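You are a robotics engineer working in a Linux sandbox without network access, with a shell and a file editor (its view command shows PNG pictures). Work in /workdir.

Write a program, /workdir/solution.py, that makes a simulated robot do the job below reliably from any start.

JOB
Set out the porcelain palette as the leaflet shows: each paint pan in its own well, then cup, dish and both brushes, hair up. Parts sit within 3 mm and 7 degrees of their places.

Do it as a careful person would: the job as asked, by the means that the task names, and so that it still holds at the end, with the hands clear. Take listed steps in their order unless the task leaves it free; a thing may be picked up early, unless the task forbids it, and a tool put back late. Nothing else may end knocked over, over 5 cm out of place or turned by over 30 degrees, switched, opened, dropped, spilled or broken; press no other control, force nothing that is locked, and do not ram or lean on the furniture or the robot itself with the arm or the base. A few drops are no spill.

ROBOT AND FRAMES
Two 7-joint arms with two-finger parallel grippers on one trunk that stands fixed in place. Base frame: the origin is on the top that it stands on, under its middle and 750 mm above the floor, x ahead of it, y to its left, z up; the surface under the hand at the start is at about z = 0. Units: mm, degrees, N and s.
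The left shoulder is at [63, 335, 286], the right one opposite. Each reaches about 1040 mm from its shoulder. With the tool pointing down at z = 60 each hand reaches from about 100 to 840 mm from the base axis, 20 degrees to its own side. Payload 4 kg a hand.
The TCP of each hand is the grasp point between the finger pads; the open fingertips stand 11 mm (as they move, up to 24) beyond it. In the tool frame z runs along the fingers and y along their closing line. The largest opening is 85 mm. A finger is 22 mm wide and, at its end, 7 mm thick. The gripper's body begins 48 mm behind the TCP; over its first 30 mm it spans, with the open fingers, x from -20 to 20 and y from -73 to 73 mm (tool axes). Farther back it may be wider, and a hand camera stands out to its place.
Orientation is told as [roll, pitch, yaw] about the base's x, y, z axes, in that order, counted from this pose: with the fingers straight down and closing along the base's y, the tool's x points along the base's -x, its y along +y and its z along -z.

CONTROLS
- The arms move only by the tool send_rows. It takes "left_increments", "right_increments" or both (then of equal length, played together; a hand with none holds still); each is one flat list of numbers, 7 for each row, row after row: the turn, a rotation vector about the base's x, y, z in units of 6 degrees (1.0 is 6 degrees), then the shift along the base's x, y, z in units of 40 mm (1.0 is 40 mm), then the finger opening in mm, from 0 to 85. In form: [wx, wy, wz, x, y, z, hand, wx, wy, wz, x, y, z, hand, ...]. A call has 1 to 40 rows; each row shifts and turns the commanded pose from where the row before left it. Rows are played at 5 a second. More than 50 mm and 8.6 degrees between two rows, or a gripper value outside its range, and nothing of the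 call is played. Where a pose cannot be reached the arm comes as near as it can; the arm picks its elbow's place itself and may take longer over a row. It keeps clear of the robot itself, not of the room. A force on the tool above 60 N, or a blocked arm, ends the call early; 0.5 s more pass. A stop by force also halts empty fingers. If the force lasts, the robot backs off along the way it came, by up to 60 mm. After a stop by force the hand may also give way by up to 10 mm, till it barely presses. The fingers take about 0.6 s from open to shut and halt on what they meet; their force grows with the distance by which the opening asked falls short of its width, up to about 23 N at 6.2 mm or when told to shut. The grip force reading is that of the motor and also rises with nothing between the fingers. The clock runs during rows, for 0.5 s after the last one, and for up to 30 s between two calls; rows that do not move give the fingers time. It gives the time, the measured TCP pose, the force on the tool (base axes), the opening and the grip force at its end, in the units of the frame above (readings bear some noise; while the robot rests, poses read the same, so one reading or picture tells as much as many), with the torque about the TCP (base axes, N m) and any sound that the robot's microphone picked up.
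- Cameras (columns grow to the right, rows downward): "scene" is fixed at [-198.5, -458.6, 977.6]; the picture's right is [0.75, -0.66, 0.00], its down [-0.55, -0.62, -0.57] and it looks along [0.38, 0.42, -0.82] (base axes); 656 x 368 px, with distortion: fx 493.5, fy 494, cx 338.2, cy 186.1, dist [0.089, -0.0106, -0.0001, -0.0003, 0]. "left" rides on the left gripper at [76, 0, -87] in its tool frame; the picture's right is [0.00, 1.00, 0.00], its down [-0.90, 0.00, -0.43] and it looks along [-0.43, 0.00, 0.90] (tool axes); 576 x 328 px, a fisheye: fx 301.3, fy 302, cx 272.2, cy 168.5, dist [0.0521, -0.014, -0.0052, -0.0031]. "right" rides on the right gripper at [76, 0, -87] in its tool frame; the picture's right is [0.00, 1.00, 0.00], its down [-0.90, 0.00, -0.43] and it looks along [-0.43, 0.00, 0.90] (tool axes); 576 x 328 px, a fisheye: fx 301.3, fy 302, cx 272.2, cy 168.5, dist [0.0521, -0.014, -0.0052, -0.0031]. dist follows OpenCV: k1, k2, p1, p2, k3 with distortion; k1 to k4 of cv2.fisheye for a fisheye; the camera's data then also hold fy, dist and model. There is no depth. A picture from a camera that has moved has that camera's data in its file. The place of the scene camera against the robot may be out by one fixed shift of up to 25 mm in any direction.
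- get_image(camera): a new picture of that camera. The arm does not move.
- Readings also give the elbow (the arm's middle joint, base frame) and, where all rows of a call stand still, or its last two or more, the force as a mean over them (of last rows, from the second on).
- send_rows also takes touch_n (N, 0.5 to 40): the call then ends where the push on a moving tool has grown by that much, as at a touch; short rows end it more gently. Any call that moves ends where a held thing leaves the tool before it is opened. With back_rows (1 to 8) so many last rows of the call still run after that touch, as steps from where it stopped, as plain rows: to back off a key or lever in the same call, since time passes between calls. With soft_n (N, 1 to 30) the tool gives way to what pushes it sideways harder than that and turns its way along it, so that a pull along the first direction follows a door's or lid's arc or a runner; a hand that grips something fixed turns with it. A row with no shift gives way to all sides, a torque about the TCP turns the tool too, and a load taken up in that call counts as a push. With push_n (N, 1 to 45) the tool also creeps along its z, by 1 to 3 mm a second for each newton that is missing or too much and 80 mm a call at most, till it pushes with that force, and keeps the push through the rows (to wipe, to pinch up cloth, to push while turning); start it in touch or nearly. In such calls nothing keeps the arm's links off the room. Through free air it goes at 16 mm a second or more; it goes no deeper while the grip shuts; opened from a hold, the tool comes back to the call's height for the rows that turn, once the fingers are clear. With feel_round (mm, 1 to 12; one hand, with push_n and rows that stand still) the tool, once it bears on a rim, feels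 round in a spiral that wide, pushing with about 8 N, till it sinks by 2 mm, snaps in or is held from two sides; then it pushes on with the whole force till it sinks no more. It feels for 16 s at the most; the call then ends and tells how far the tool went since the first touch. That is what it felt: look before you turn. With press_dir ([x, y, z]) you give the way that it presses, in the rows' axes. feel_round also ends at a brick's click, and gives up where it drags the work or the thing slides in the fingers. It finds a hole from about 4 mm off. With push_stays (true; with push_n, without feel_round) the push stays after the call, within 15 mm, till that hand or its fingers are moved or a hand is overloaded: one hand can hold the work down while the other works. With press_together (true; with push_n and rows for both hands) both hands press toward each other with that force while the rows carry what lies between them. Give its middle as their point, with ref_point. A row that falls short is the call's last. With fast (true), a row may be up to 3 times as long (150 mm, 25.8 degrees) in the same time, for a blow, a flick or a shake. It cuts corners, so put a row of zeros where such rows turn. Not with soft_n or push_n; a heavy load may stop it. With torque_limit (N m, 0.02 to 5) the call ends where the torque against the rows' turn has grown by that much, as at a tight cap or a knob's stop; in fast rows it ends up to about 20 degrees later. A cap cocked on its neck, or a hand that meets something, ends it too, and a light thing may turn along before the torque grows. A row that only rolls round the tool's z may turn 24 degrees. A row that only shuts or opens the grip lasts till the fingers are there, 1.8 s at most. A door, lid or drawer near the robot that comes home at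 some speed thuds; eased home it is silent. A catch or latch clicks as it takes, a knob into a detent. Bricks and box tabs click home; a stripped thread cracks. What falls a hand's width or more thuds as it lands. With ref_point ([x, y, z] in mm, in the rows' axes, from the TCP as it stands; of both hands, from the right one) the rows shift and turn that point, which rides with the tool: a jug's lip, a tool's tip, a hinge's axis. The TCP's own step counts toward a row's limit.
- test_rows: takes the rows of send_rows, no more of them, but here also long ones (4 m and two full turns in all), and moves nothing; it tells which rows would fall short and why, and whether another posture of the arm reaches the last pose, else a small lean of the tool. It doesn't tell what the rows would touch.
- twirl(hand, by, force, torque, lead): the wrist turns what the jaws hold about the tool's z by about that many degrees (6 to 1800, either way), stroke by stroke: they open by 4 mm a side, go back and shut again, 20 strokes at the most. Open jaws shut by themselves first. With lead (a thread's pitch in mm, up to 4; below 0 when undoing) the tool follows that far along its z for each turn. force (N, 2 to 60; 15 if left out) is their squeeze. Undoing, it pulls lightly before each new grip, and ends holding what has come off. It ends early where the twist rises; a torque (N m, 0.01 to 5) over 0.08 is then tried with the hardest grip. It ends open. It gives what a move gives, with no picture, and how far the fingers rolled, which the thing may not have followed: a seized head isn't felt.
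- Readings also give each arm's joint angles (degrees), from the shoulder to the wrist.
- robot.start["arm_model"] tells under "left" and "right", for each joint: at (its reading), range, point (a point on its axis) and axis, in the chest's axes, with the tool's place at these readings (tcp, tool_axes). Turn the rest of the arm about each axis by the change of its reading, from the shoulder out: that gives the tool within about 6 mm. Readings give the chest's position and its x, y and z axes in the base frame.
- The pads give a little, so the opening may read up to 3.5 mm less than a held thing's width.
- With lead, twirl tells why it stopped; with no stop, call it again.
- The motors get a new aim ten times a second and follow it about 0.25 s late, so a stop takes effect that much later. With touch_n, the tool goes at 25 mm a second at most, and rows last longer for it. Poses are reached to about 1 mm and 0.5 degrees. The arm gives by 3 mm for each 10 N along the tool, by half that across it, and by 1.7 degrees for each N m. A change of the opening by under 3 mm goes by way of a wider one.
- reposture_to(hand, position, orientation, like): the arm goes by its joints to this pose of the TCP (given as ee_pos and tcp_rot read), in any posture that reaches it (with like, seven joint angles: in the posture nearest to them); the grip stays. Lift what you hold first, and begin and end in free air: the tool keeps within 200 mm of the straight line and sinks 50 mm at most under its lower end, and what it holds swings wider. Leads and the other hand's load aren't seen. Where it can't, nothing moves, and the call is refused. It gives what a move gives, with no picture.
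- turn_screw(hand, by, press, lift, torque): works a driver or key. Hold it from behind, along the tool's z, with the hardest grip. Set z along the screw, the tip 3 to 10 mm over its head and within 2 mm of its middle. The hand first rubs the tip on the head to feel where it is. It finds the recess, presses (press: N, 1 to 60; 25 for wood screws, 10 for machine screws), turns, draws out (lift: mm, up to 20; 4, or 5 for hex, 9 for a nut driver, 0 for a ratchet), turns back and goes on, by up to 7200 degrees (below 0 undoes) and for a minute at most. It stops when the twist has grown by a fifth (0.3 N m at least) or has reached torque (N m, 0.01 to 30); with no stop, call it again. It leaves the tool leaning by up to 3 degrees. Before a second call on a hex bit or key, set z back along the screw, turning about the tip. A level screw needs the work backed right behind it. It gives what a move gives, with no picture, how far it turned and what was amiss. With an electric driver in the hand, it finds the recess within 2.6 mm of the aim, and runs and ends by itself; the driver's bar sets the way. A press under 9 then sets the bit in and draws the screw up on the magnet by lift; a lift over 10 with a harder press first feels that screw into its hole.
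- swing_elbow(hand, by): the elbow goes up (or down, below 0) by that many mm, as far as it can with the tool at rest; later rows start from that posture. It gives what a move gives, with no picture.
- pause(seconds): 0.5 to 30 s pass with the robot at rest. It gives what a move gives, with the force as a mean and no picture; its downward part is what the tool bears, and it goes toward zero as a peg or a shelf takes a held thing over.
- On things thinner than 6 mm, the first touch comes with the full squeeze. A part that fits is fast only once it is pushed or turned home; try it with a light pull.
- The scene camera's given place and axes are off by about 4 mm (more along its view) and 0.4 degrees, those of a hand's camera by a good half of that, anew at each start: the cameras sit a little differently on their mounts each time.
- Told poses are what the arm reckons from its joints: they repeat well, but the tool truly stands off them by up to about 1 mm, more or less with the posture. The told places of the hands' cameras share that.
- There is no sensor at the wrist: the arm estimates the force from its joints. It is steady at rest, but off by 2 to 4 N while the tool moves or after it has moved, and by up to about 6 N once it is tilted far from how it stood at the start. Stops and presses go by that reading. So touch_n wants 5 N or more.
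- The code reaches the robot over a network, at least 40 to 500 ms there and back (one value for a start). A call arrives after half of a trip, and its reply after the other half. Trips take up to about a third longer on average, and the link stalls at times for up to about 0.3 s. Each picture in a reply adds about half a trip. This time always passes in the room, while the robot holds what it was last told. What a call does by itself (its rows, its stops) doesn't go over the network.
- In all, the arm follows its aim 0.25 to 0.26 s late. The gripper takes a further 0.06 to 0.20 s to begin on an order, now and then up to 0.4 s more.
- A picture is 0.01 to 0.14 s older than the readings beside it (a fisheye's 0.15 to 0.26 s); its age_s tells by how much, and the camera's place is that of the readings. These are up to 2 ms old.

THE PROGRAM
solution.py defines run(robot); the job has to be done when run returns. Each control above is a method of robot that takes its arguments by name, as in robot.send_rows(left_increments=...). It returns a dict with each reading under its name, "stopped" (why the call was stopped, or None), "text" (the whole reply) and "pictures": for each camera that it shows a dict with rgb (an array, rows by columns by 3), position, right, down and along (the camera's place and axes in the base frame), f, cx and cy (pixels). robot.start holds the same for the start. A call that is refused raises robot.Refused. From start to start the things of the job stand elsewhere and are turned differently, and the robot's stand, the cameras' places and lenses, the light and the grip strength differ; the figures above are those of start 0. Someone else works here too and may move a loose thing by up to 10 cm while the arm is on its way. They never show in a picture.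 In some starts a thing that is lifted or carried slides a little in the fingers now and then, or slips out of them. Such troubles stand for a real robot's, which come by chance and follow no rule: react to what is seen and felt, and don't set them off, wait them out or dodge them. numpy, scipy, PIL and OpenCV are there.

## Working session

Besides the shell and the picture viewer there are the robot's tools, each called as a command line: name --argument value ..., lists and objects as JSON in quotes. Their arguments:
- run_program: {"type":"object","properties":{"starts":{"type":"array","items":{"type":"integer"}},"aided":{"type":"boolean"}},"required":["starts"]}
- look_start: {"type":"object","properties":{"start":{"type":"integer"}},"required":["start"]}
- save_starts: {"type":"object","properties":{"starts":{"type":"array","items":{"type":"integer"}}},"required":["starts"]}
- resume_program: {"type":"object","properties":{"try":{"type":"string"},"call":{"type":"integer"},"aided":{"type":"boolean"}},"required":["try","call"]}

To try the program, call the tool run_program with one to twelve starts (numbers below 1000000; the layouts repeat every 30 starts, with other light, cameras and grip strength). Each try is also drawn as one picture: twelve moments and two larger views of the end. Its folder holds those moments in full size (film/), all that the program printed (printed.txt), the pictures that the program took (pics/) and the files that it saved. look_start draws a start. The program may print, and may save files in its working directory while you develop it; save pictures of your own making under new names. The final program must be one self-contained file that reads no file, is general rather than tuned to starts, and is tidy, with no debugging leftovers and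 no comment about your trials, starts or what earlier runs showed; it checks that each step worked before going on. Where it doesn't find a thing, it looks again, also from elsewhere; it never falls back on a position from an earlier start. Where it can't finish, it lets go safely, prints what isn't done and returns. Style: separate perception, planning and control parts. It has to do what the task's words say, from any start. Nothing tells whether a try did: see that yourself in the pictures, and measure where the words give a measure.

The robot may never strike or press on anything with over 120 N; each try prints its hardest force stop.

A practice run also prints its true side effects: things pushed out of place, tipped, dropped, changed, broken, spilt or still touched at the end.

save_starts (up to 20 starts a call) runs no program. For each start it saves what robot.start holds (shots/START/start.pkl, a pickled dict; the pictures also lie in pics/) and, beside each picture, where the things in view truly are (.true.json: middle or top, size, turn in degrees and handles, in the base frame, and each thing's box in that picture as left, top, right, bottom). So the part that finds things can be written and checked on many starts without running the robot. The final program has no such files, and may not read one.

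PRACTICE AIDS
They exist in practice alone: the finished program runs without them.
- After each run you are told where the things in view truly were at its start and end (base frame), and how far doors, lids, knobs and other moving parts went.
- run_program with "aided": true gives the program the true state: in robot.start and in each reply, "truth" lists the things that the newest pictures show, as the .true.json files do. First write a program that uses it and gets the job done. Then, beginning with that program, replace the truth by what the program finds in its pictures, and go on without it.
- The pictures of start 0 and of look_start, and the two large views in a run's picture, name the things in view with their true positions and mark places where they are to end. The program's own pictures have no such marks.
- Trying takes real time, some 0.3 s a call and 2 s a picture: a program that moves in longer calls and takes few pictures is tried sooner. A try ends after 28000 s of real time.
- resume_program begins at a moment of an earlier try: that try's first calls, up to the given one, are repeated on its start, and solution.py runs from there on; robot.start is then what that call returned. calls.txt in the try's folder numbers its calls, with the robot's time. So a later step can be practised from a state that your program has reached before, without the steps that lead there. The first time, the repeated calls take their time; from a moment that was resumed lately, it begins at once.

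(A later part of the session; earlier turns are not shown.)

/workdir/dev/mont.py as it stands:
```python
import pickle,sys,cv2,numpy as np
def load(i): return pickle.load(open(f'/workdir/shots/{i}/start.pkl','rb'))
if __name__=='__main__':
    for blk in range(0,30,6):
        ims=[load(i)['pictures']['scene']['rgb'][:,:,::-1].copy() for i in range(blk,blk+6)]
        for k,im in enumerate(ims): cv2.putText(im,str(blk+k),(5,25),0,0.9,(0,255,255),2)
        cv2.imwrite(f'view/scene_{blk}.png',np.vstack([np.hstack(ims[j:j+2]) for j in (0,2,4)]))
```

View /workdir/view/scene_0.png

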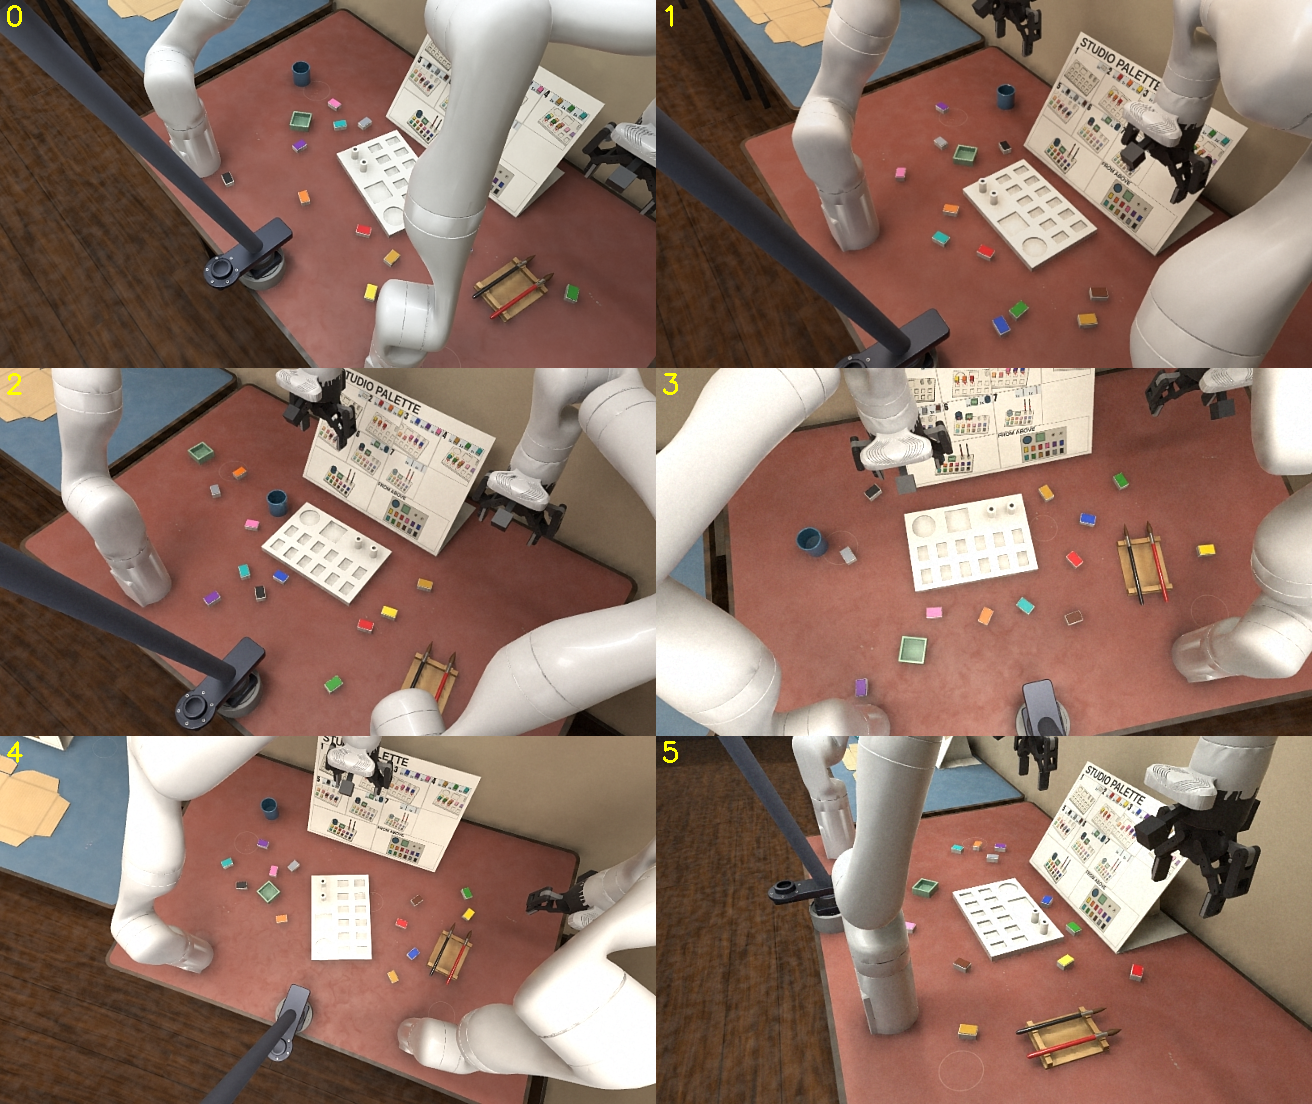

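View /workdir/view/scene_6.png

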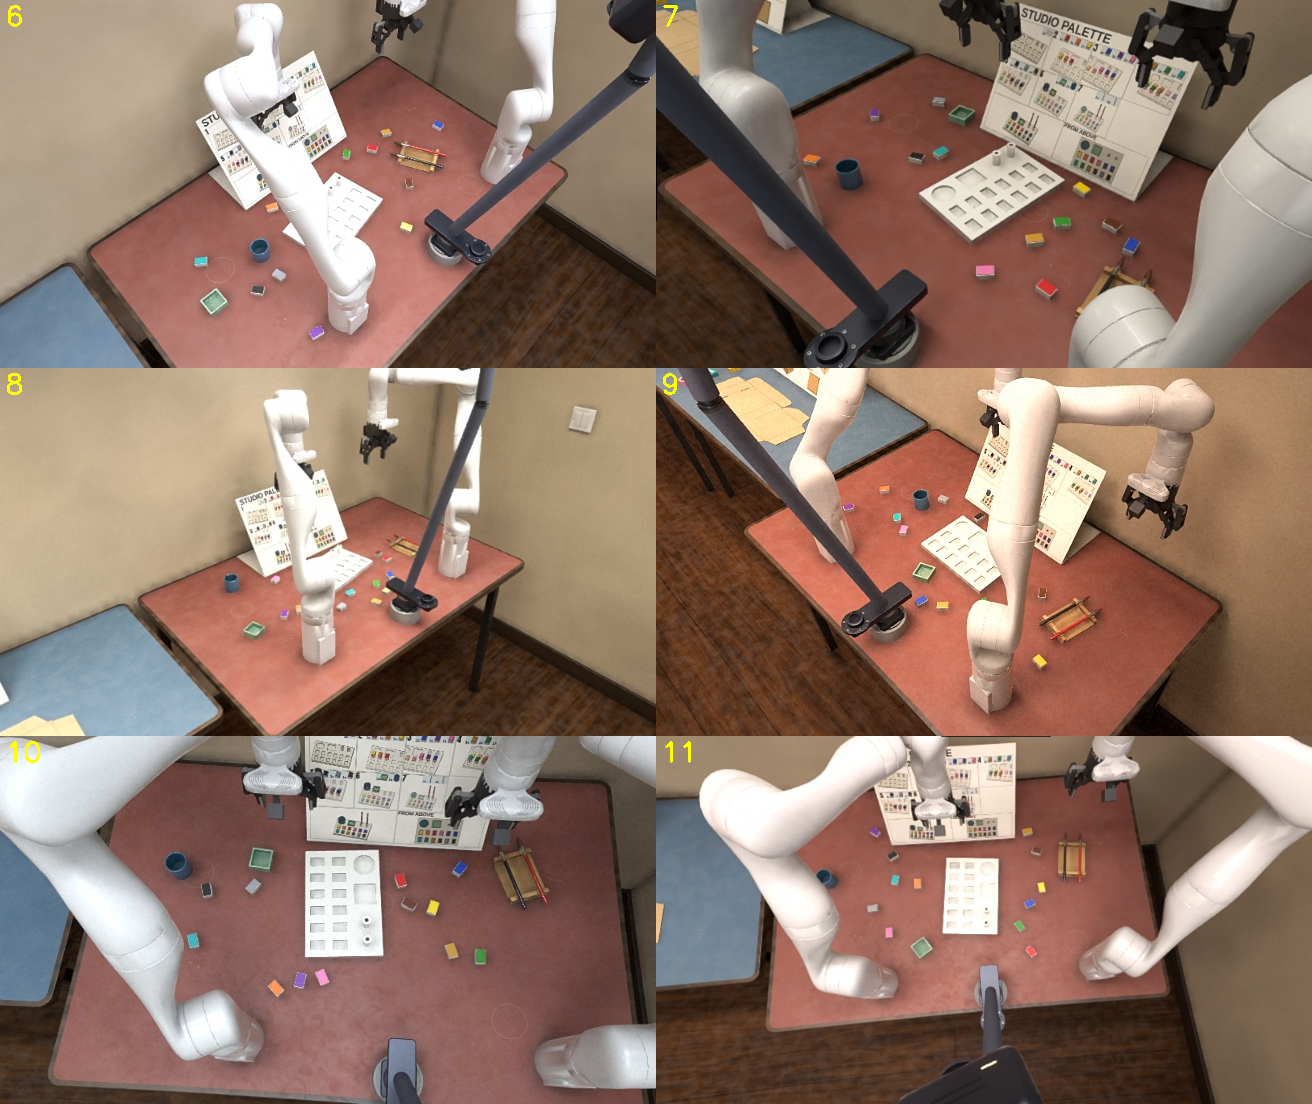

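View /workdir/view/scene_12.png

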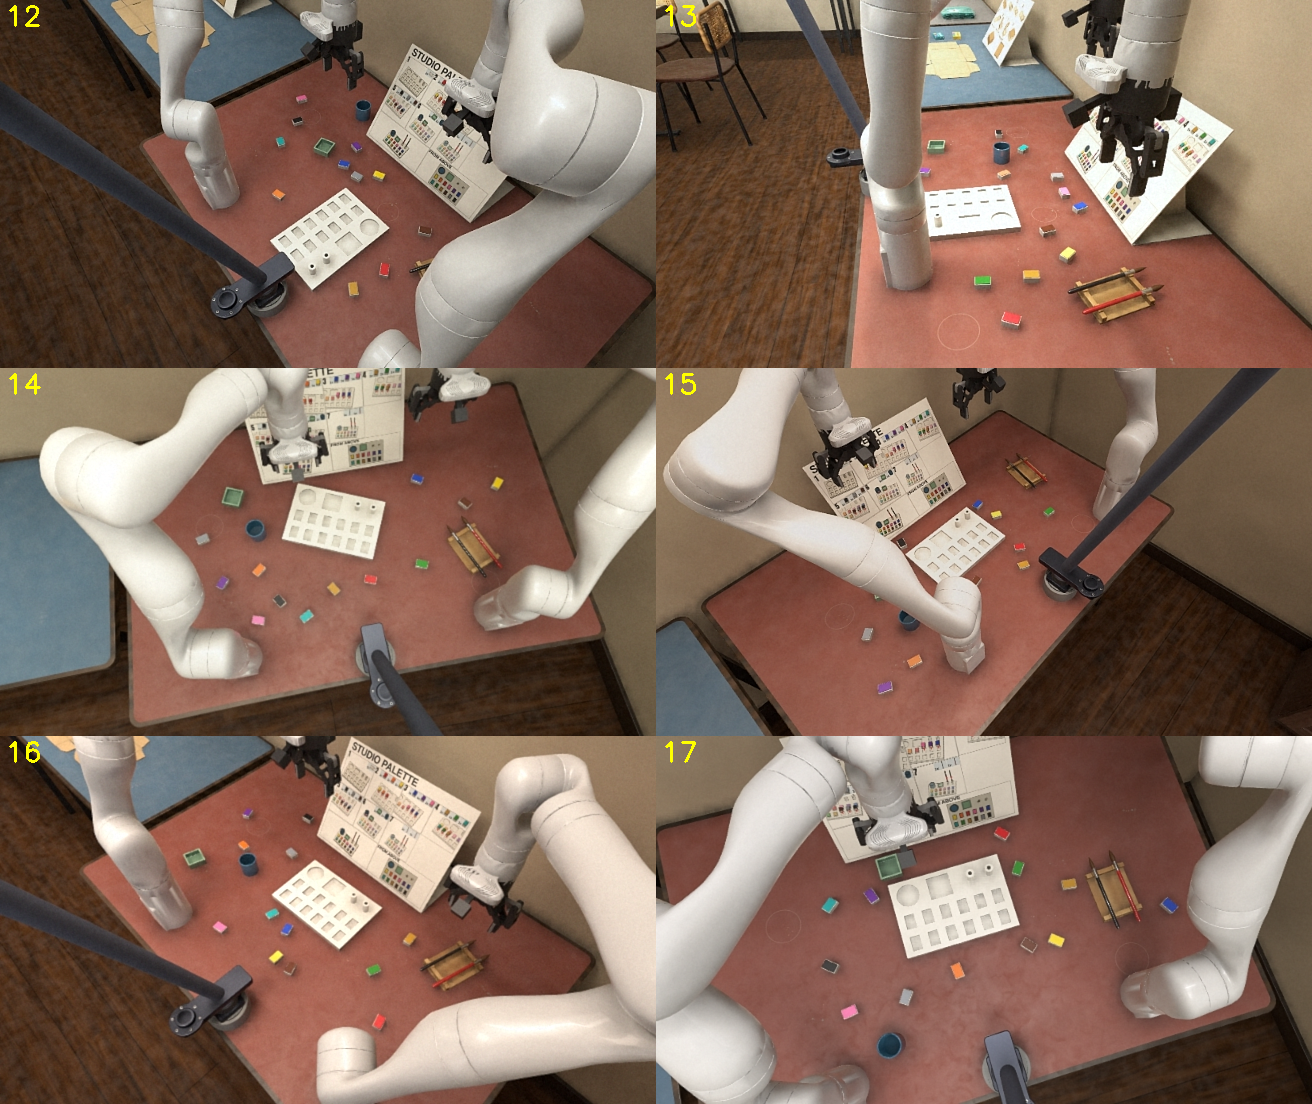

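View /workdir/view/scene_18.png

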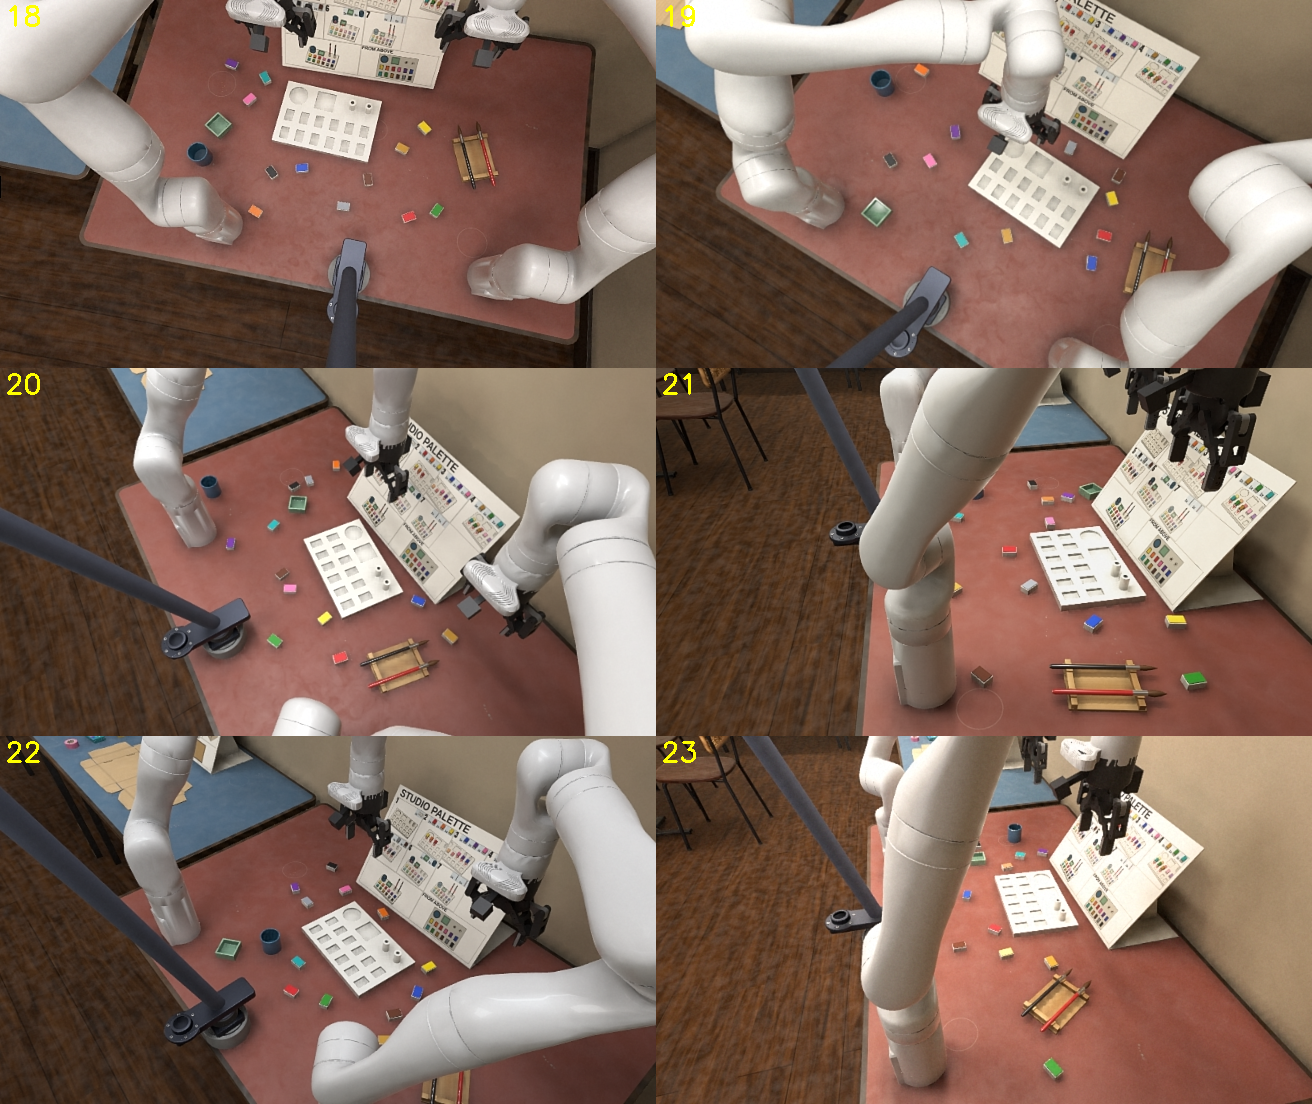

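View /workdir/view/scene_24.png

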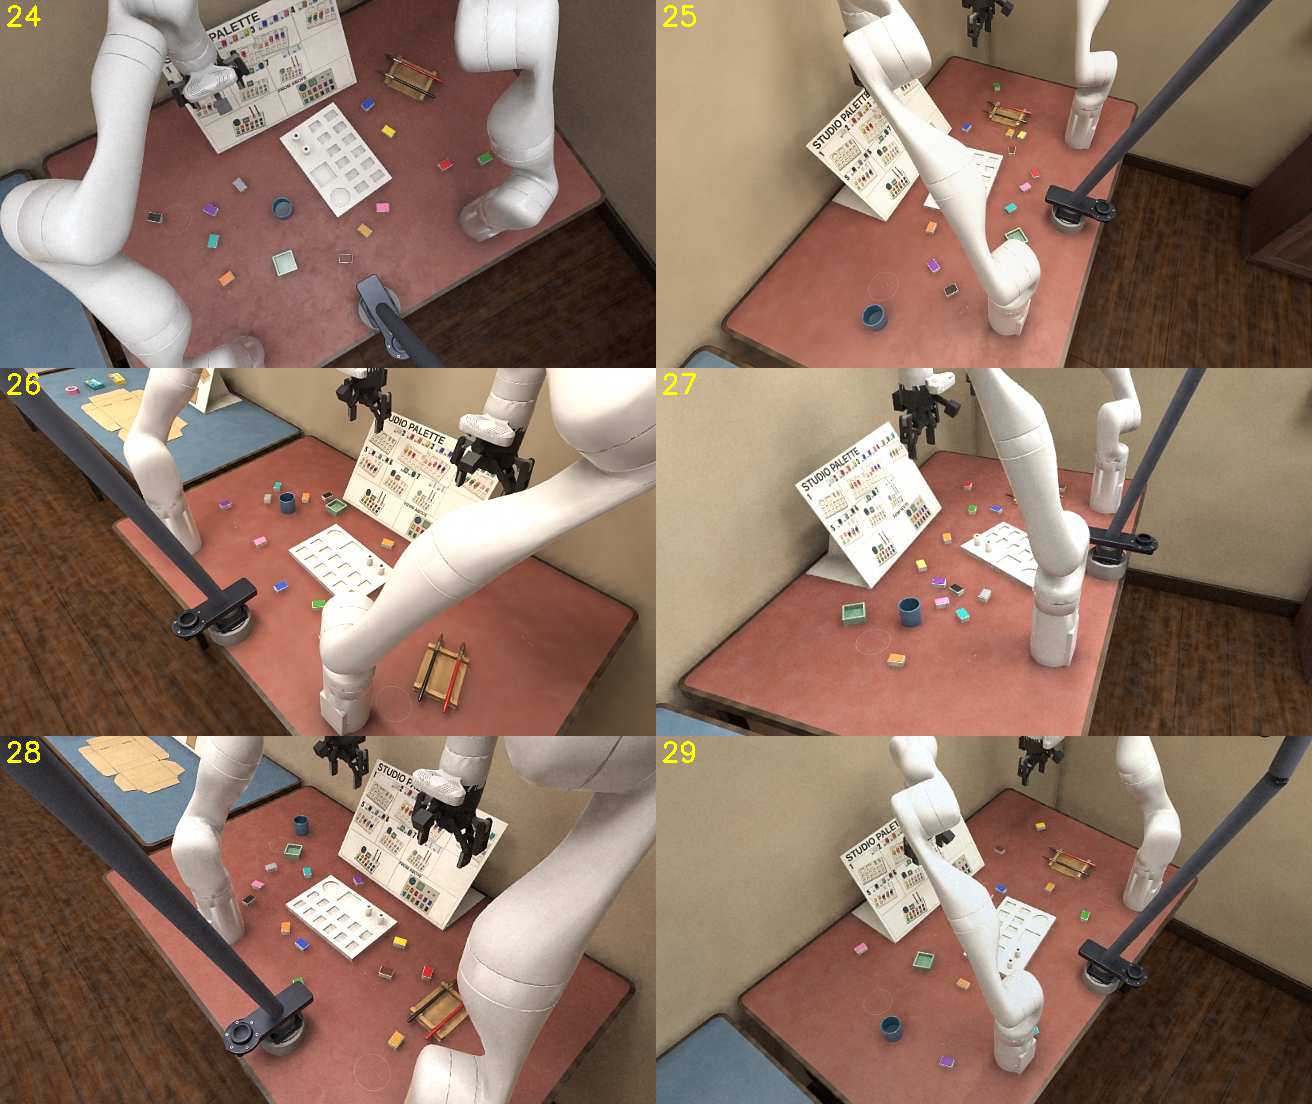

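```bash
cd /workdir; python3 - <<'E'
import sys; sys.path.insert(0,'dev')
from mont import *
for blk in (0,12):
    ims=[load(i)['pictures']['left']['rgb'][::-1,::-1,::-1].copy() for i in range(blk,blk+12)]
    for k,im in enumerate(ims): cv2.putText(im,str(blk+k),(5,25),0,0.9,(0,255,255),2)
    cv2.imwrite(f'view/left_{blk}.png',np.vstack([np.hstack(ims[j:j+3]) for j in (0,3,6,9)]))
for i in range(30):
    s=load(i)
    print(i,s['left_ee_pos'],s['left_tcp_rot'],s['right_ee_pos'],s['right_tcp_rot'],s['left_joint angles'],s['right_joint angles'],[ (c,p['rgb'].shape[:2],p['f'],p['model']) for c,p in s['pictures'].items()][1:])
E
```

```text
0 [543.0, 8.7, 316.6] [-0.2, 0.2, 0.1] [440.9, -409.8, 327.6] [0.0, 0.0, 0.1] [31.8, 39.4, -4.0, 48.0, 2.2, 92.7, 145.1] [38.7, 18.3, 69.0, 91.8, -17.2, 81.8, -148.0] [('right', (328, 576), 301.3, 'fisheye'), ('left', (328, 576), 301.3, 'fisheye')]
1 [503.9, 373.2, 280.2] [0.0, -0.1, -0.1] [454.5, -68.5, 254.7] [0.0, 0.0, 0.0] [33.5, 27.9, 61.1, 88.2, -24.8, 78.4, -150.1] [19.2, 26.6, -22.0, 83.8, 10.2, 71.5, 137.7] [('right', (328, 576), 301.3, 'fisheye'), ('left', (328, 576), 301.3, 'fisheye')]
2 [443.1, 123.2, 295.7] [0.0, 0.0, 0.0] [468.3, -276.3, 277.0] [0.0, -0.1, 0.0] [5.7, 21.4, -32.6, 85.8, 11.7, 76.2, 140.8] [-39.7, 39.4, -83.0, 91.9, 39.3, 84.0, 133.8] [('right', (328, 576), 301.3, 'fisheye'), ('left', (328, 576), 301.3, 'fisheye')]
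3 [438.3, 138.5, 291.6] [0.0, 0.0, 0.0] [477.7, -346.2, 250.9] [0.0, -0.1, 0.1] [-4.1, 22.6, -44.6, 88.1, 16.2, 75.9, 137.8] [38.0, 24.5, 58.1, 97.1, -22.0, 70.7, -154.7] [('right', (328, 576), 301.3, 'fisheye'), ('left', (328, 576), 301.3, 'fisheye')]
4 [542.7, 19.6, 312.3] [0.1, 0.0, 0.0] [391.3, -472.2, 297.8] [0.0, -0.1, 0.0] [26.2, 39.2, -15.6, 50.5, 9.8, 91.4, 141.9] [7.7, 8.7, 36.6, 100.4, -5.5, 72.6, -149.8] [('right', (328, 576), 301.3, 'fisheye'), ('left', (328, 576), 301.3, 'fisheye')]
5 [452.6, -81.7, 308.6] [0.0, 0.0, 0.1] [445.1, -540.1, 311.1] [0.0, 0.0, 0.1] [50.6, 37.2, 9.8, 53.5, -5.8, 89.7, 137.2] [-2.1, 20.1, 38.5, 84.8, -12.6, 79.4, -138.8] [('right', (328, 576), 301.3, 'fisheye'), ('left', (328, 576), 301.3, 'fisheye')]
6 [520.8, 155.6, 241.0] [0.0, -0.1, 0.0] [478.2, -259.1, 297.3] [0.0, -0.1, 0.0] [-5.0, 34.7, -44.1, 80.9, 24.4, 74.0, 139.4] [-35.3, 36.7, -78.6, 87.0, 36.0, 85.6, 136.1] [('right', (328, 576), 301.3, 'fisheye'), ('left', (328, 576), 301.3, 'fisheye')]
7 [430.9, 159.9, 293.1] [0.0, 0.1, 0.1] [413.9, -200.8, 347.8] [0.0, -0.1, 0.0] [-2.0, 18.3, -35.9, 90.9, 11.0, 74.4, 144.4] [-30.6, 21.6, -72.0, 87.7, 20.6, 85.6, 138.2] [('right', (328, 576), 301.3, 'fisheye'), ('left', (328, 576), 301.3, 'fisheye')]
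8 [449.4, 97.0, 317.9] [0.0, 0.1, 0.1] [451.1, -302.4, 338.4] [0.1, 0.0, 0.1] [16.5, 21.7, -21.4, 79.2, 7.8, 80.7, 142.2] [-46.4, 32.6, -84.7, 86.5, 32.4, 90.1, 142.8] [('right', (328, 576), 301.3, 'fisheye'), ('left', (328, 576), 301.3, 'fisheye')]
9 [536.2, 86.2, 283.8] [-0.1, 0.0, 0.1] [517.4, -389.4, 290.2] [0.0, 0.0, 0.1] [13.3, 34.8, -26.3, 66.0, 14.8, 82.4, 142.5] [29.6, 29.6, 60.6, 83.8, -25.8, 81.5, -148.5] [('right', (328, 576), 301.3, 'fisheye'), ('left', (328, 576), 301.3, 'fisheye')]
10 [483.5, 248.3, 264.3] [0.0, 0.0, 0.0] [446.0, -111.4, 286.4] [0.0, 0.0, 0.1] [-25.5, 28.9, -56.0, 90.1, 24.6, 74.2, 145.9] [6.1, 23.3, -34.4, 85.4, 13.4, 75.4, 138.3] [('right', (328, 576), 301.3, 'fisheye'), ('left', (328, 576), 301.3, 'fisheye')]
11 [451.3, 86.8, 251.9] [0.0, 0.0, 0.0] [459.3, -291.2, 329.6] [0.0, -0.1, 0.0] [15.3, 25.5, -24.7, 86.6, 11.0, 70.2, 138.4] [-43.2, 33.4, -82.8, 86.4, 33.1, 89.0, 141.2] [('right', (328, 576), 301.3, 'fisheye'), ('left', (328, 576), 301.3, 'fisheye')]
12 [398.9, 228.3, 312.1] [-0.1, 0.0, -0.1] [442.0, -125.7, 343.0] [0.0, 0.1, 0.1] [-41.5, 30.8, -89.7, 96.7, 30.9, 84.0, 128.4] [5.3, 19.9, -33.1, 79.0, 10.7, 84.3, 142.2] [('right', (328, 576), 301.3, 'fisheye'), ('left', (328, 576), 301.3, 'fisheye')]
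13 [539.2, -65.6, 316.6] [-0.1, 0.0, 0.1] [388.3, -492.7, 301.2] [0.0, 0.0, 0.0] [35.4, 48.8, -15.6, 31.0, 11.8, 101.0, 136.4] [6.7, 9.8, 39.6, 98.8, -6.4, 73.7, -145.7] [('right', (328, 576), 301.3, 'fisheye'), ('left', (328, 576), 301.3, 'fisheye')]
14 [447.5, 106.9, 251.5] [0.0, 0.0, 0.1] [494.6, -225.7, 288.6] [0.0, -0.1, 0.0] [11.0, 24.2, -27.5, 89.3, 11.7, 69.3, 139.4] [-24.9, 33.4, -64.9, 84.1, 30.3, 81.6, 139.3] [('right', (328, 576), 301.3, 'fisheye'), ('left', (328, 576), 301.3, 'fisheye')]
15 [479.2, 256.4, 311.9] [0.0, 0.1, 0.1] [443.5, -121.8, 318.1] [0.1, -0.1, 0.0] [-35.0, 40.3, -85.3, 84.4, 40.1, 91.3, 132.1] [4.2, 21.2, -35.4, 82.4, 12.3, 80.2, 140.1] [('right', (328, 576), 301.3, 'fisheye'), ('left', (328, 576), 301.3, 'fisheye')]
16 [437.5, 142.9, 332.2] [-0.1, -0.1, 0.1] [454.3, -298.7, 249.3] [0.0, -0.1, 0.0] [4.2, 17.9, -30.8, 83.1, 9.2, 81.4, 144.8] [-44.8, 43.2, -87.6, 98.3, 43.8, 82.2, 130.9] [('right', (328, 576), 301.3, 'fisheye'), ('left', (328, 576), 301.3, 'fisheye')]
17 [456.6, 54.4, 248.6] [0.0, 0.0, 0.1] [517.9, -500.4, 259.3] [0.1, -0.1, 0.0] [22.7, 27.8, -18.9, 82.6, 9.2, 71.1, 137.4] [4.3, 29.8, 40.8, 81.8, -19.7, 75.6, -142.4] [('right', (328, 576), 301.3, 'fisheye'), ('left', (328, 576), 301.3, 'fisheye')]
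18 [403.1, 222.6, 334.6] [0.0, 0.0, 0.1] [438.1, -138.6, 343.3] [0.1, 0.1, 0.1] [-13.5, 9.5, -36.3, 93.0, 5.7, 79.4, 156.4] [-1.3, 19.7, -40.4, 80.7, 12.6, 84.2, 141.4] [('right', (328, 576), 301.3, 'fisheye'), ('left', (328, 576), 301.3, 'fisheye')]
19 [375.9, -0.3, 273.5] [-0.1, 0.0, 0.1] [539.6, -493.1, 262.0] [0.0, 0.0, 0.1] [36.1, 22.8, -14.8, 85.0, 5.9, 72.9, 128.5] [9.1, 34.3, 49.6, 77.7, -25.9, 79.6, -139.9] [('right', (328, 576), 301.3, 'fisheye'), ('left', (328, 576), 301.3, 'fisheye')]
20 [458.6, 37.6, 250.5] [0.0, 0.0, 0.1] [441.1, -317.4, 262.9] [0.0, 0.0, 0.0] [23.8, 29.3, -20.0, 80.0, 10.1, 72.4, 135.4] [-49.7, 43.0, -91.6, 99.0, 43.2, 84.4, 132.3] [('right', (328, 576), 301.3, 'fisheye'), ('left', (328, 576), 301.3, 'fisheye')]
21 [541.7, 47.2, 288.9] [0.0, 0.0, 0.2] [452.6, -300.8, 345.2] [-0.1, 0.0, 0.0] [21.1, 37.2, -19.5, 59.0, 11.7, 85.5, 142.0] [-45.6, 31.4, -83.2, 85.2, 31.2, 90.6, 143.9] [('right', (328, 576), 301.3, 'fisheye'), ('left', (328, 576), 301.3, 'fisheye')]
22 [456.1, 59.9, 253.6] [-0.1, 0.0, 0.2] [446.2, -310.7, 283.6] [0.0, -0.1, 0.0] [20.9, 27.2, -20.6, 82.9, 9.7, 71.5, 137.4] [-48.4, 40.4, -90.4, 95.4, 40.5, 86.1, 134.6] [('right', (328, 576), 301.3, 'fisheye'), ('left', (328, 576), 301.3, 'fisheye')]
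23 [457.4, 293.6, 283.8] [-0.1, -0.1, 0.1] [439.4, -137.6, 324.6] [0.1, -0.1, 0.0] [-42.9, 32.6, -76.8, 93.3, 32.1, 80.0, 142.2] [-0.7, 20.2, -39.5, 83.4, 12.8, 80.9, 141.0] [('right', (328, 576), 301.3, 'fisheye'), ('left', (328, 576), 301.3, 'fisheye')]
24 [536.4, 88.1, 296.7] [-0.1, 0.0, 0.1] [499.2, -444.6, 330.4] [-0.1, 0.0, 0.2] [11.4, 35.1, -30.4, 64.1, 16.9, 84.9, 141.3] [24.4, 28.1, 64.6, 79.5, -25.2, 87.8, -141.4] [('right', (328, 576), 301.3, 'fisheye'), ('left', (328, 576), 301.3, 'fisheye')]
25 [543.4, 9.0, 337.4] [0.0, 0.0, 0.0] [423.8, -340.9, 295.0] [0.0, 0.0, 0.0] [25.5, 41.3, -22.5, 43.0, 14.8, 97.6, 139.3] [119.5, -42.8, 77.8, 100.7, 41.6, 90.2, 134.3] [('right', (328, 576), 301.3, 'fisheye'), ('left', (328, 576), 301.3, 'fisheye')]
26 [536.1, 86.2, 301.1] [0.0, 0.0, 0.0] [452.4, -301.2, 331.8] [0.0, 0.0, 0.0] [11.7, 35.1, -30.5, 63.2, 17.0, 85.8, 141.3] [-46.1, 33.5, -85.3, 87.3, 33.4, 89.6, 141.6] [('right', (328, 576), 301.3, 'fisheye'), ('left', (328, 576), 301.3, 'fisheye')]
27 [442.7, 124.9, 330.1] [-0.1, -0.1, 0.0] [461.0, -288.9, 340.7] [-0.1, -0.1, 0.0] [-0.6, 22.2, -42.9, 80.8, 15.0, 82.7, 138.0] [-42.1, 31.6, -80.5, 84.3, 31.2, 89.9, 143.1] [('right', (328, 576), 301.3, 'fisheye'), ('left', (328, 576), 301.3, 'fisheye')]
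28 [510.6, 363.6, 260.4] [0.2, 0.1, -0.5] [372.3, -56.5, 339.9] [0.0, -0.1, 0.0] [35.2, 31.1, 63.4, 89.5, -28.1, 77.1, -148.3] [32.7, 14.8, -11.1, 83.6, 2.9, 81.9, 136.1] [('right', (328, 576), 301.3, 'fisheye'), ('left', (328, 576), 301.3, 'fisheye')]
29 [534.7, 97.1, 247.4] [0.0, 0.0, 0.0] [515.3, -373.7, 241.4] [0.0, -0.1, 0.1] [9.8, 35.8, -29.9, 72.2, 17.4, 76.4, 141.0] [29.5, 30.1, 55.0, 90.7, -25.5, 72.6, -150.3] [('right', (328, 576), 301.3, 'fisheye'), ('left', (328, 576), 301.3, 'fisheye')]
```

View /workdir/view/left_0.png

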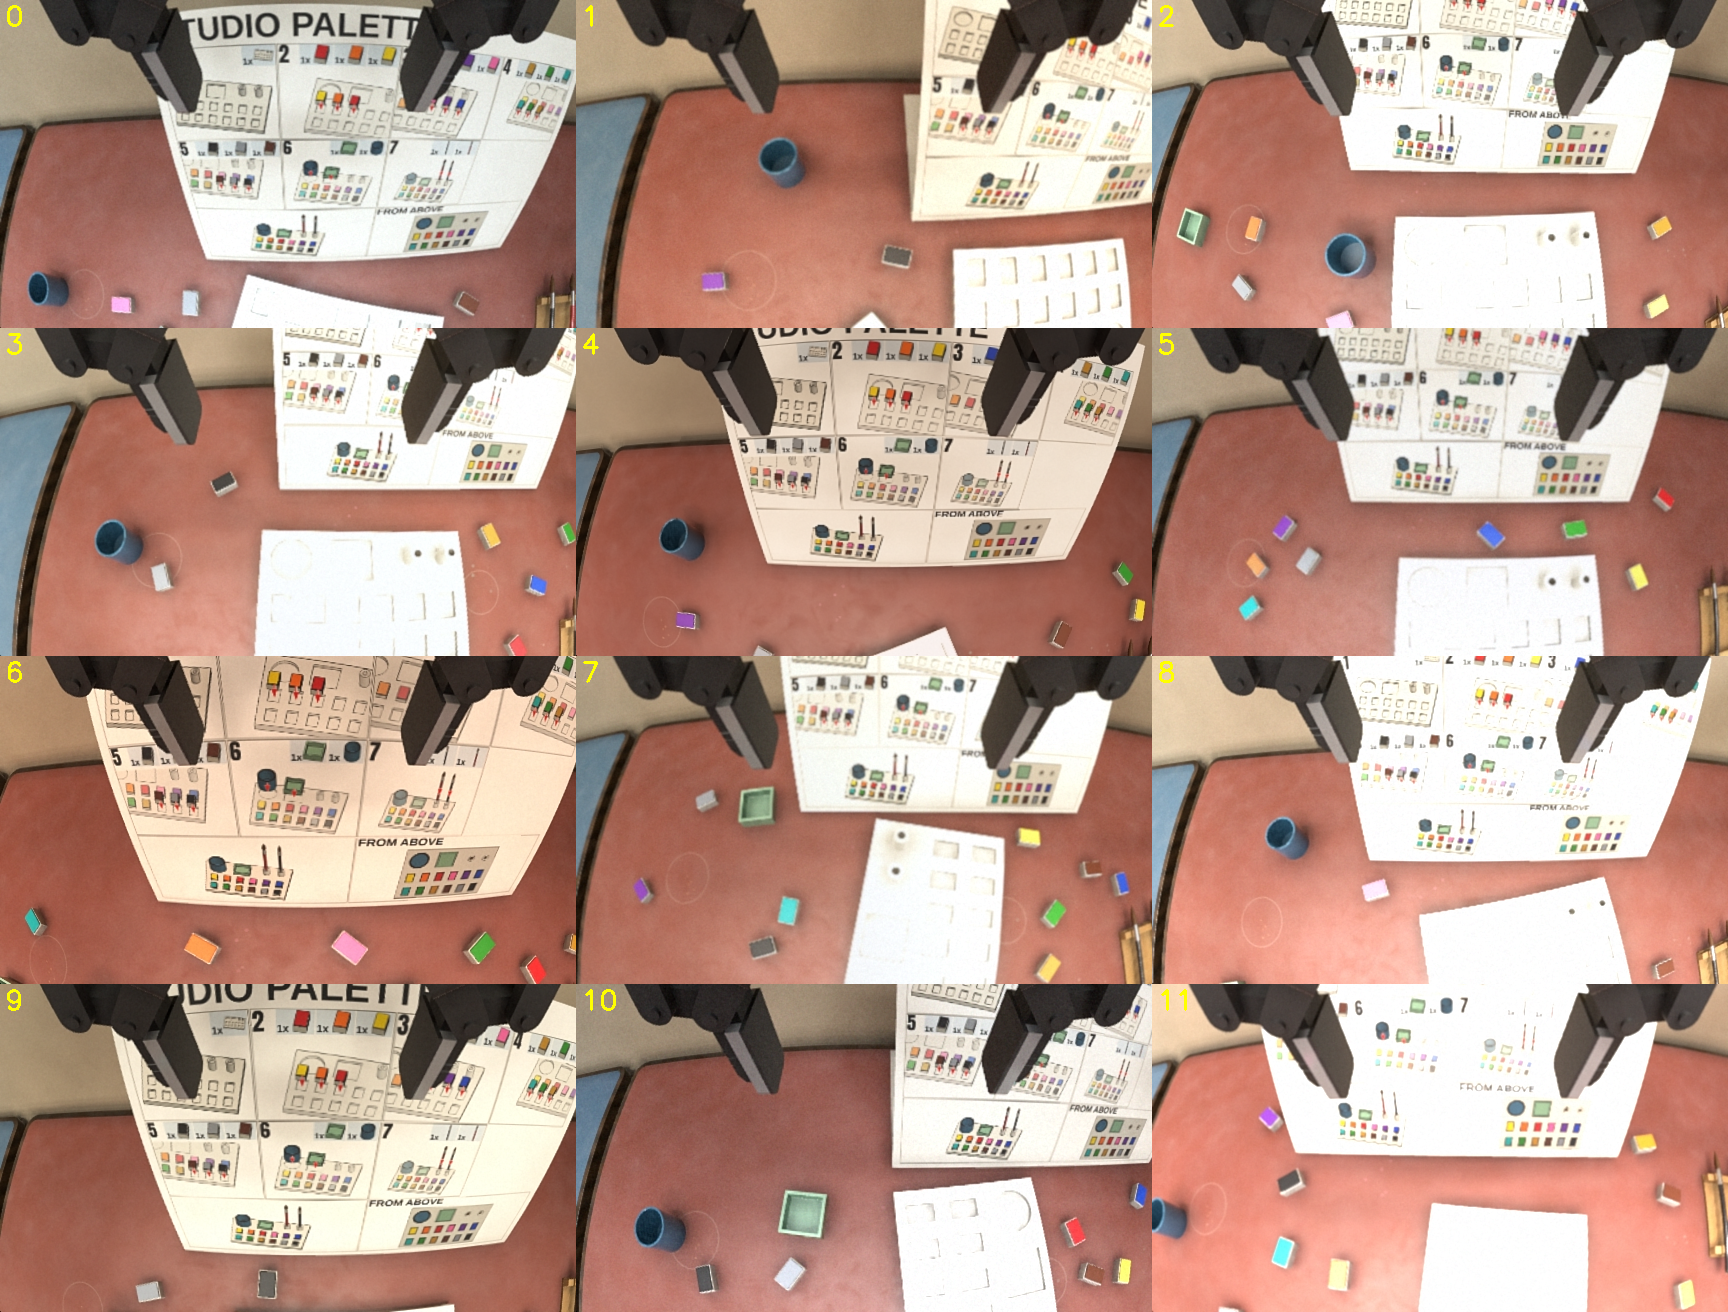

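```bash
cd /workdir; python3 - <<'E'
import sys; sys.path.insert(0,'dev')
from mont import *
a=load(6)['pictures']['left']['rgb'][::-1,::-1,::-1][0:260,80:576]
b=load(4)['pictures']['left']['rgb'][::-1,::-1,::-1][0:260,80:576]
cv2.imwrite('view/leaf.png',cv2.resize(np.vstack([a,b]),None,fx=2.6,fy=2.6,interpolation=cv2.INTER_CUBIC))
E
```

```text
(no output)
```

View /workdir/view/leaf.png

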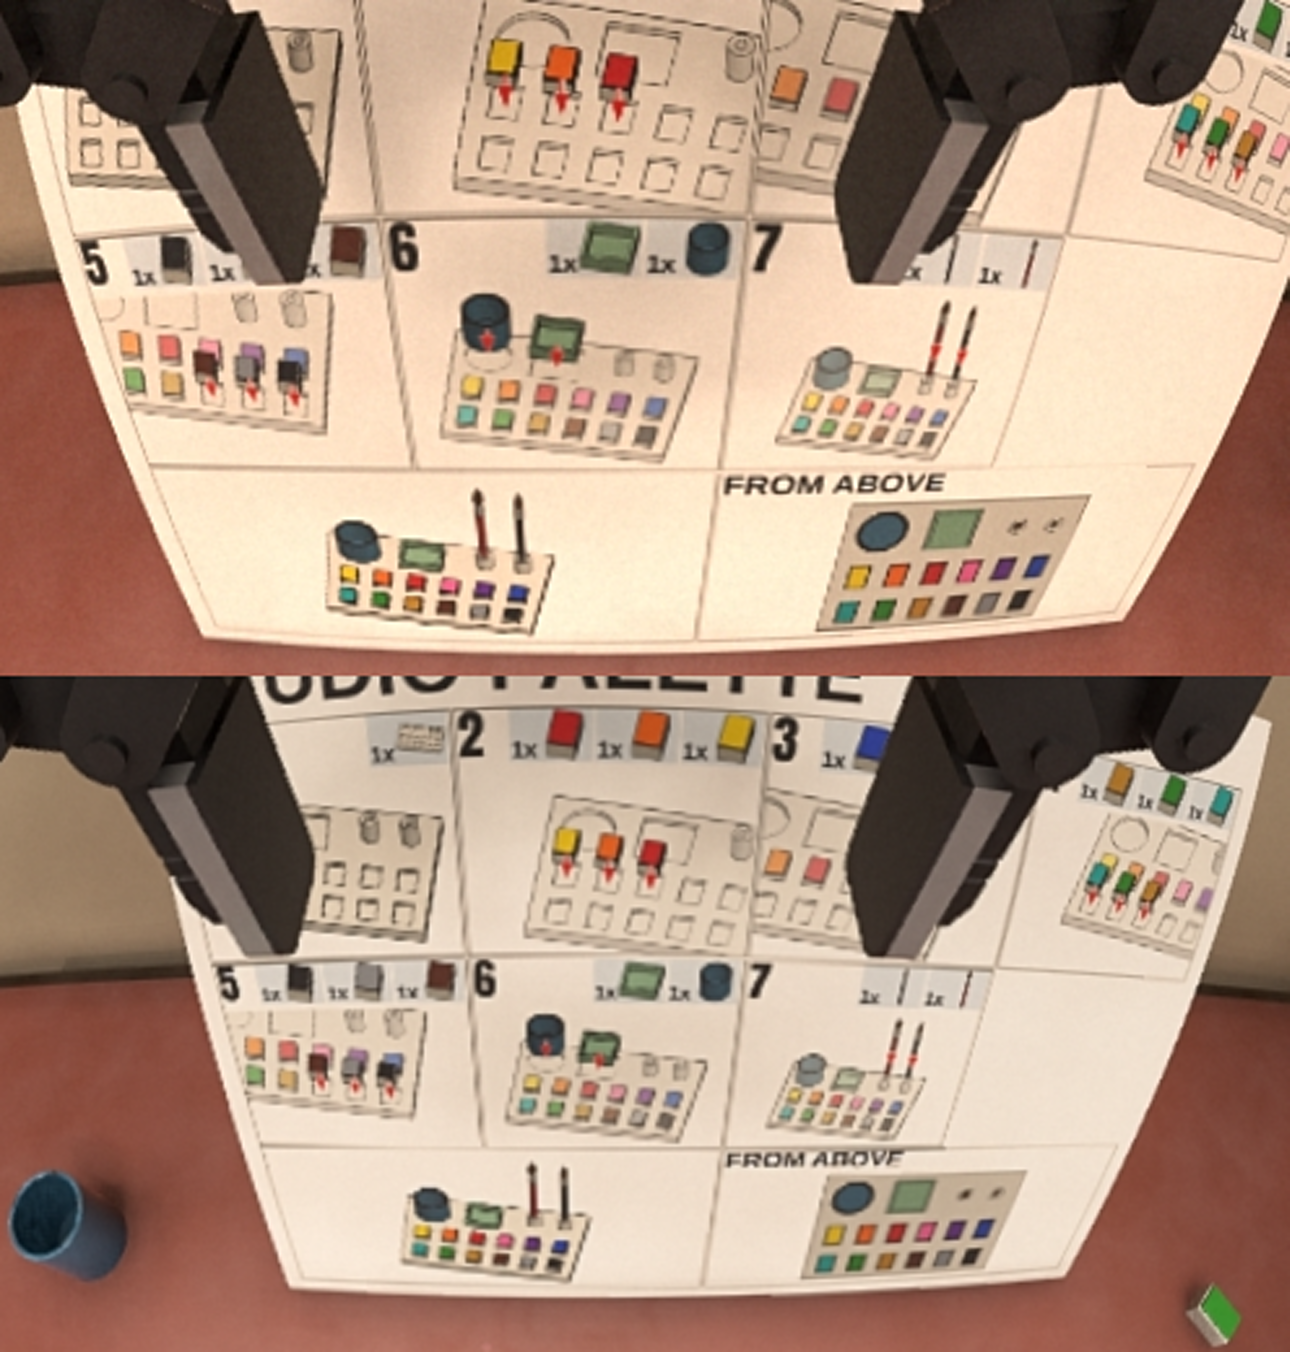

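look_start --start 3

```text
time_s: 0.0
left_ee_pos: [438.3, 138.5, 291.6]
left_tcp_rot: [0.0, 0.0, 0.0]
left_contact_force: [0.0, 0.0, 0.0]
left_ft_torque: [0.0, 0.0, 0.0]
left_grip_width: 85.3
left_gripper_force: 0.1
left_joint angles: [-4.1, 22.6, -44.6, 88.1, 16.2, 75.9, 137.8]
left_elbow: [217.0, 348.0, 675.9]
right_ee_pos: [477.7, -346.2, 250.9]
right_tcp_rot: [0.0, -0.1, 0.1]
right_contact_force: [0.0, 0.0, 0.0]
right_ft_torque: [0.0, 0.0, 0.0]
right_grip_width: 85.3
right_gripper_force: 0.1
right_joint angles: [38.0, 24.5, 58.1, 97.1, -22.0, 70.7, -154.7]
right_elbow: [207.0, -226.0, 666.1]
chest position: [0.1, -0.0, 285.9]
chest axes: [[1.0, 0.0004, 0.0], [-0.0004, 1.0, 0.0], [0.0, 0.0, 1.0]]
pictures: runs/003_start3/pics/000_scene.png, runs/003_start3/pics/000_right.png, runs/003_start3/pics/000_left.png
```

View /workdir/runs/003_start3/pics/000_scene.png

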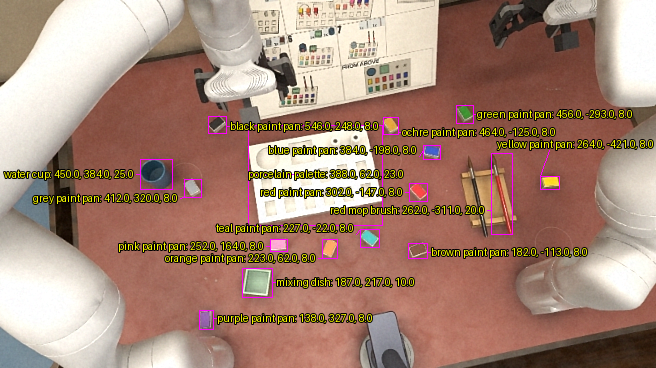

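```bash
cd /workdir; ls runs runs/*; python3 - <<'E'
import json,numpy as np
names=set()
P=[]
for i in range(30):
    th={}
    for c in ('scene','left','right'):
        j=json.load(open(f'/workdir/shots/{i}/pics/000_{c}.true.json'))
        for t in j['things']: th[t['name']]=t
        if set(j)-{'time_s','things'}: print(j.keys())
    names|=set(th)
    pans=[t for n,t in th.items() if 'pan' in n]
    c=np.array([t['centre'][:2] for t in th.values() if 'palette' not in t['name']])
    d=np.linalg.norm(c[:,None]-c[None],axis=2)+np.eye(len(c))*999
    pc=np.array([t['centre'][:2] for t in pans])
    print(i,pc.min(0),pc.max(0),'min spacing',d.min().round(), [t['name'] for t in pans if t['tilt']])
print(names)
E
```

```text
runs:
003_start3

runs/003_start3:
pics
0 [  76. -467.] [449. 258.] min spacing 66.0 []
1 [ 174. -239.] [472. 578.] min spacing 46.0 []
2 [ 118. -447.] [438. 416.] min spacing 62.0 []
3 [ 138. -421.] [546. 327.] min spacing 74.0 []
4 [ 191. -380.] [505. 362.] min spacing 62.0 []
5 [ 146. -426.] [541. 281.] min spacing 64.0 []
6 [  76. -352.] [446. 511.] min spacing 67.0 []
7 [ 199. -203.] [557. 509.] min spacing 57.0 []
8 [ 104. -200.] [446. 303.] min spacing 49.0 []
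9 [ 109. -358.] [453. 458.] min spacing 61.0 []
10 [ 171. -177.] [483. 467.] min spacing 49.0 []
11 [ 117. -195.] [572. 359.] min spacing 69.0 []
12 [ 169. -338.] [469. 515.] min spacing 59.0 []
13 [ 116. -492.] [478. 223.] min spacing 70.0 []
14 [ 134. -447.] [471. 406.] min spacing 74.0 []
15 [ 122. -195.] [450. 521.] min spacing 65.0 []
16 [ 119. -275.] [569. 497.] min spacing 49.0 []
17 [ 203. -456.] [503. 306.] min spacing 63.0 []
18 [ 107. -189.] [495. 420.] min spacing 72.0 []
19 [ 158. -493.] [485. 323.] min spacing 58.0 []
20 [  97. -285.] [529. 348.] min spacing 51.0 []
21 [ 123. -397.] [527. 317.] min spacing 59.0 []
22 [ 163. -255.] [527. 266.] min spacing 68.0 []
23 [ 110. -404.] [523. 415.] min spacing 79.0 []
24 [ 139. -432.] [467. 377.] min spacing 74.0 []
25 [ 129. -473.] [440. 330.] min spacing 42.0 []
26 [ 136. -260.] [507. 402.] min spacing 66.0 []
27 [ 215. -386.] [515. 474.] min spacing 53.0 []
28 [  98. -177.] [450. 456.] min spacing 65.0 []
29 [  56. -424.] [601. 451.] min spacing 50.0 []
{'teal paint pan', 'red paint pan', 'orange paint pan', 'purple paint pan', 'blue paint pan', 'ochre paint pan', 'green paint pan', 'grey paint pan', 'black quill brush', 'yellow paint pan', 'red mop brush', 'pink paint pan', 'mixing dish', 'black paint pan', 'porcelain palette', 'water cup', 'brown paint pan'}
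```

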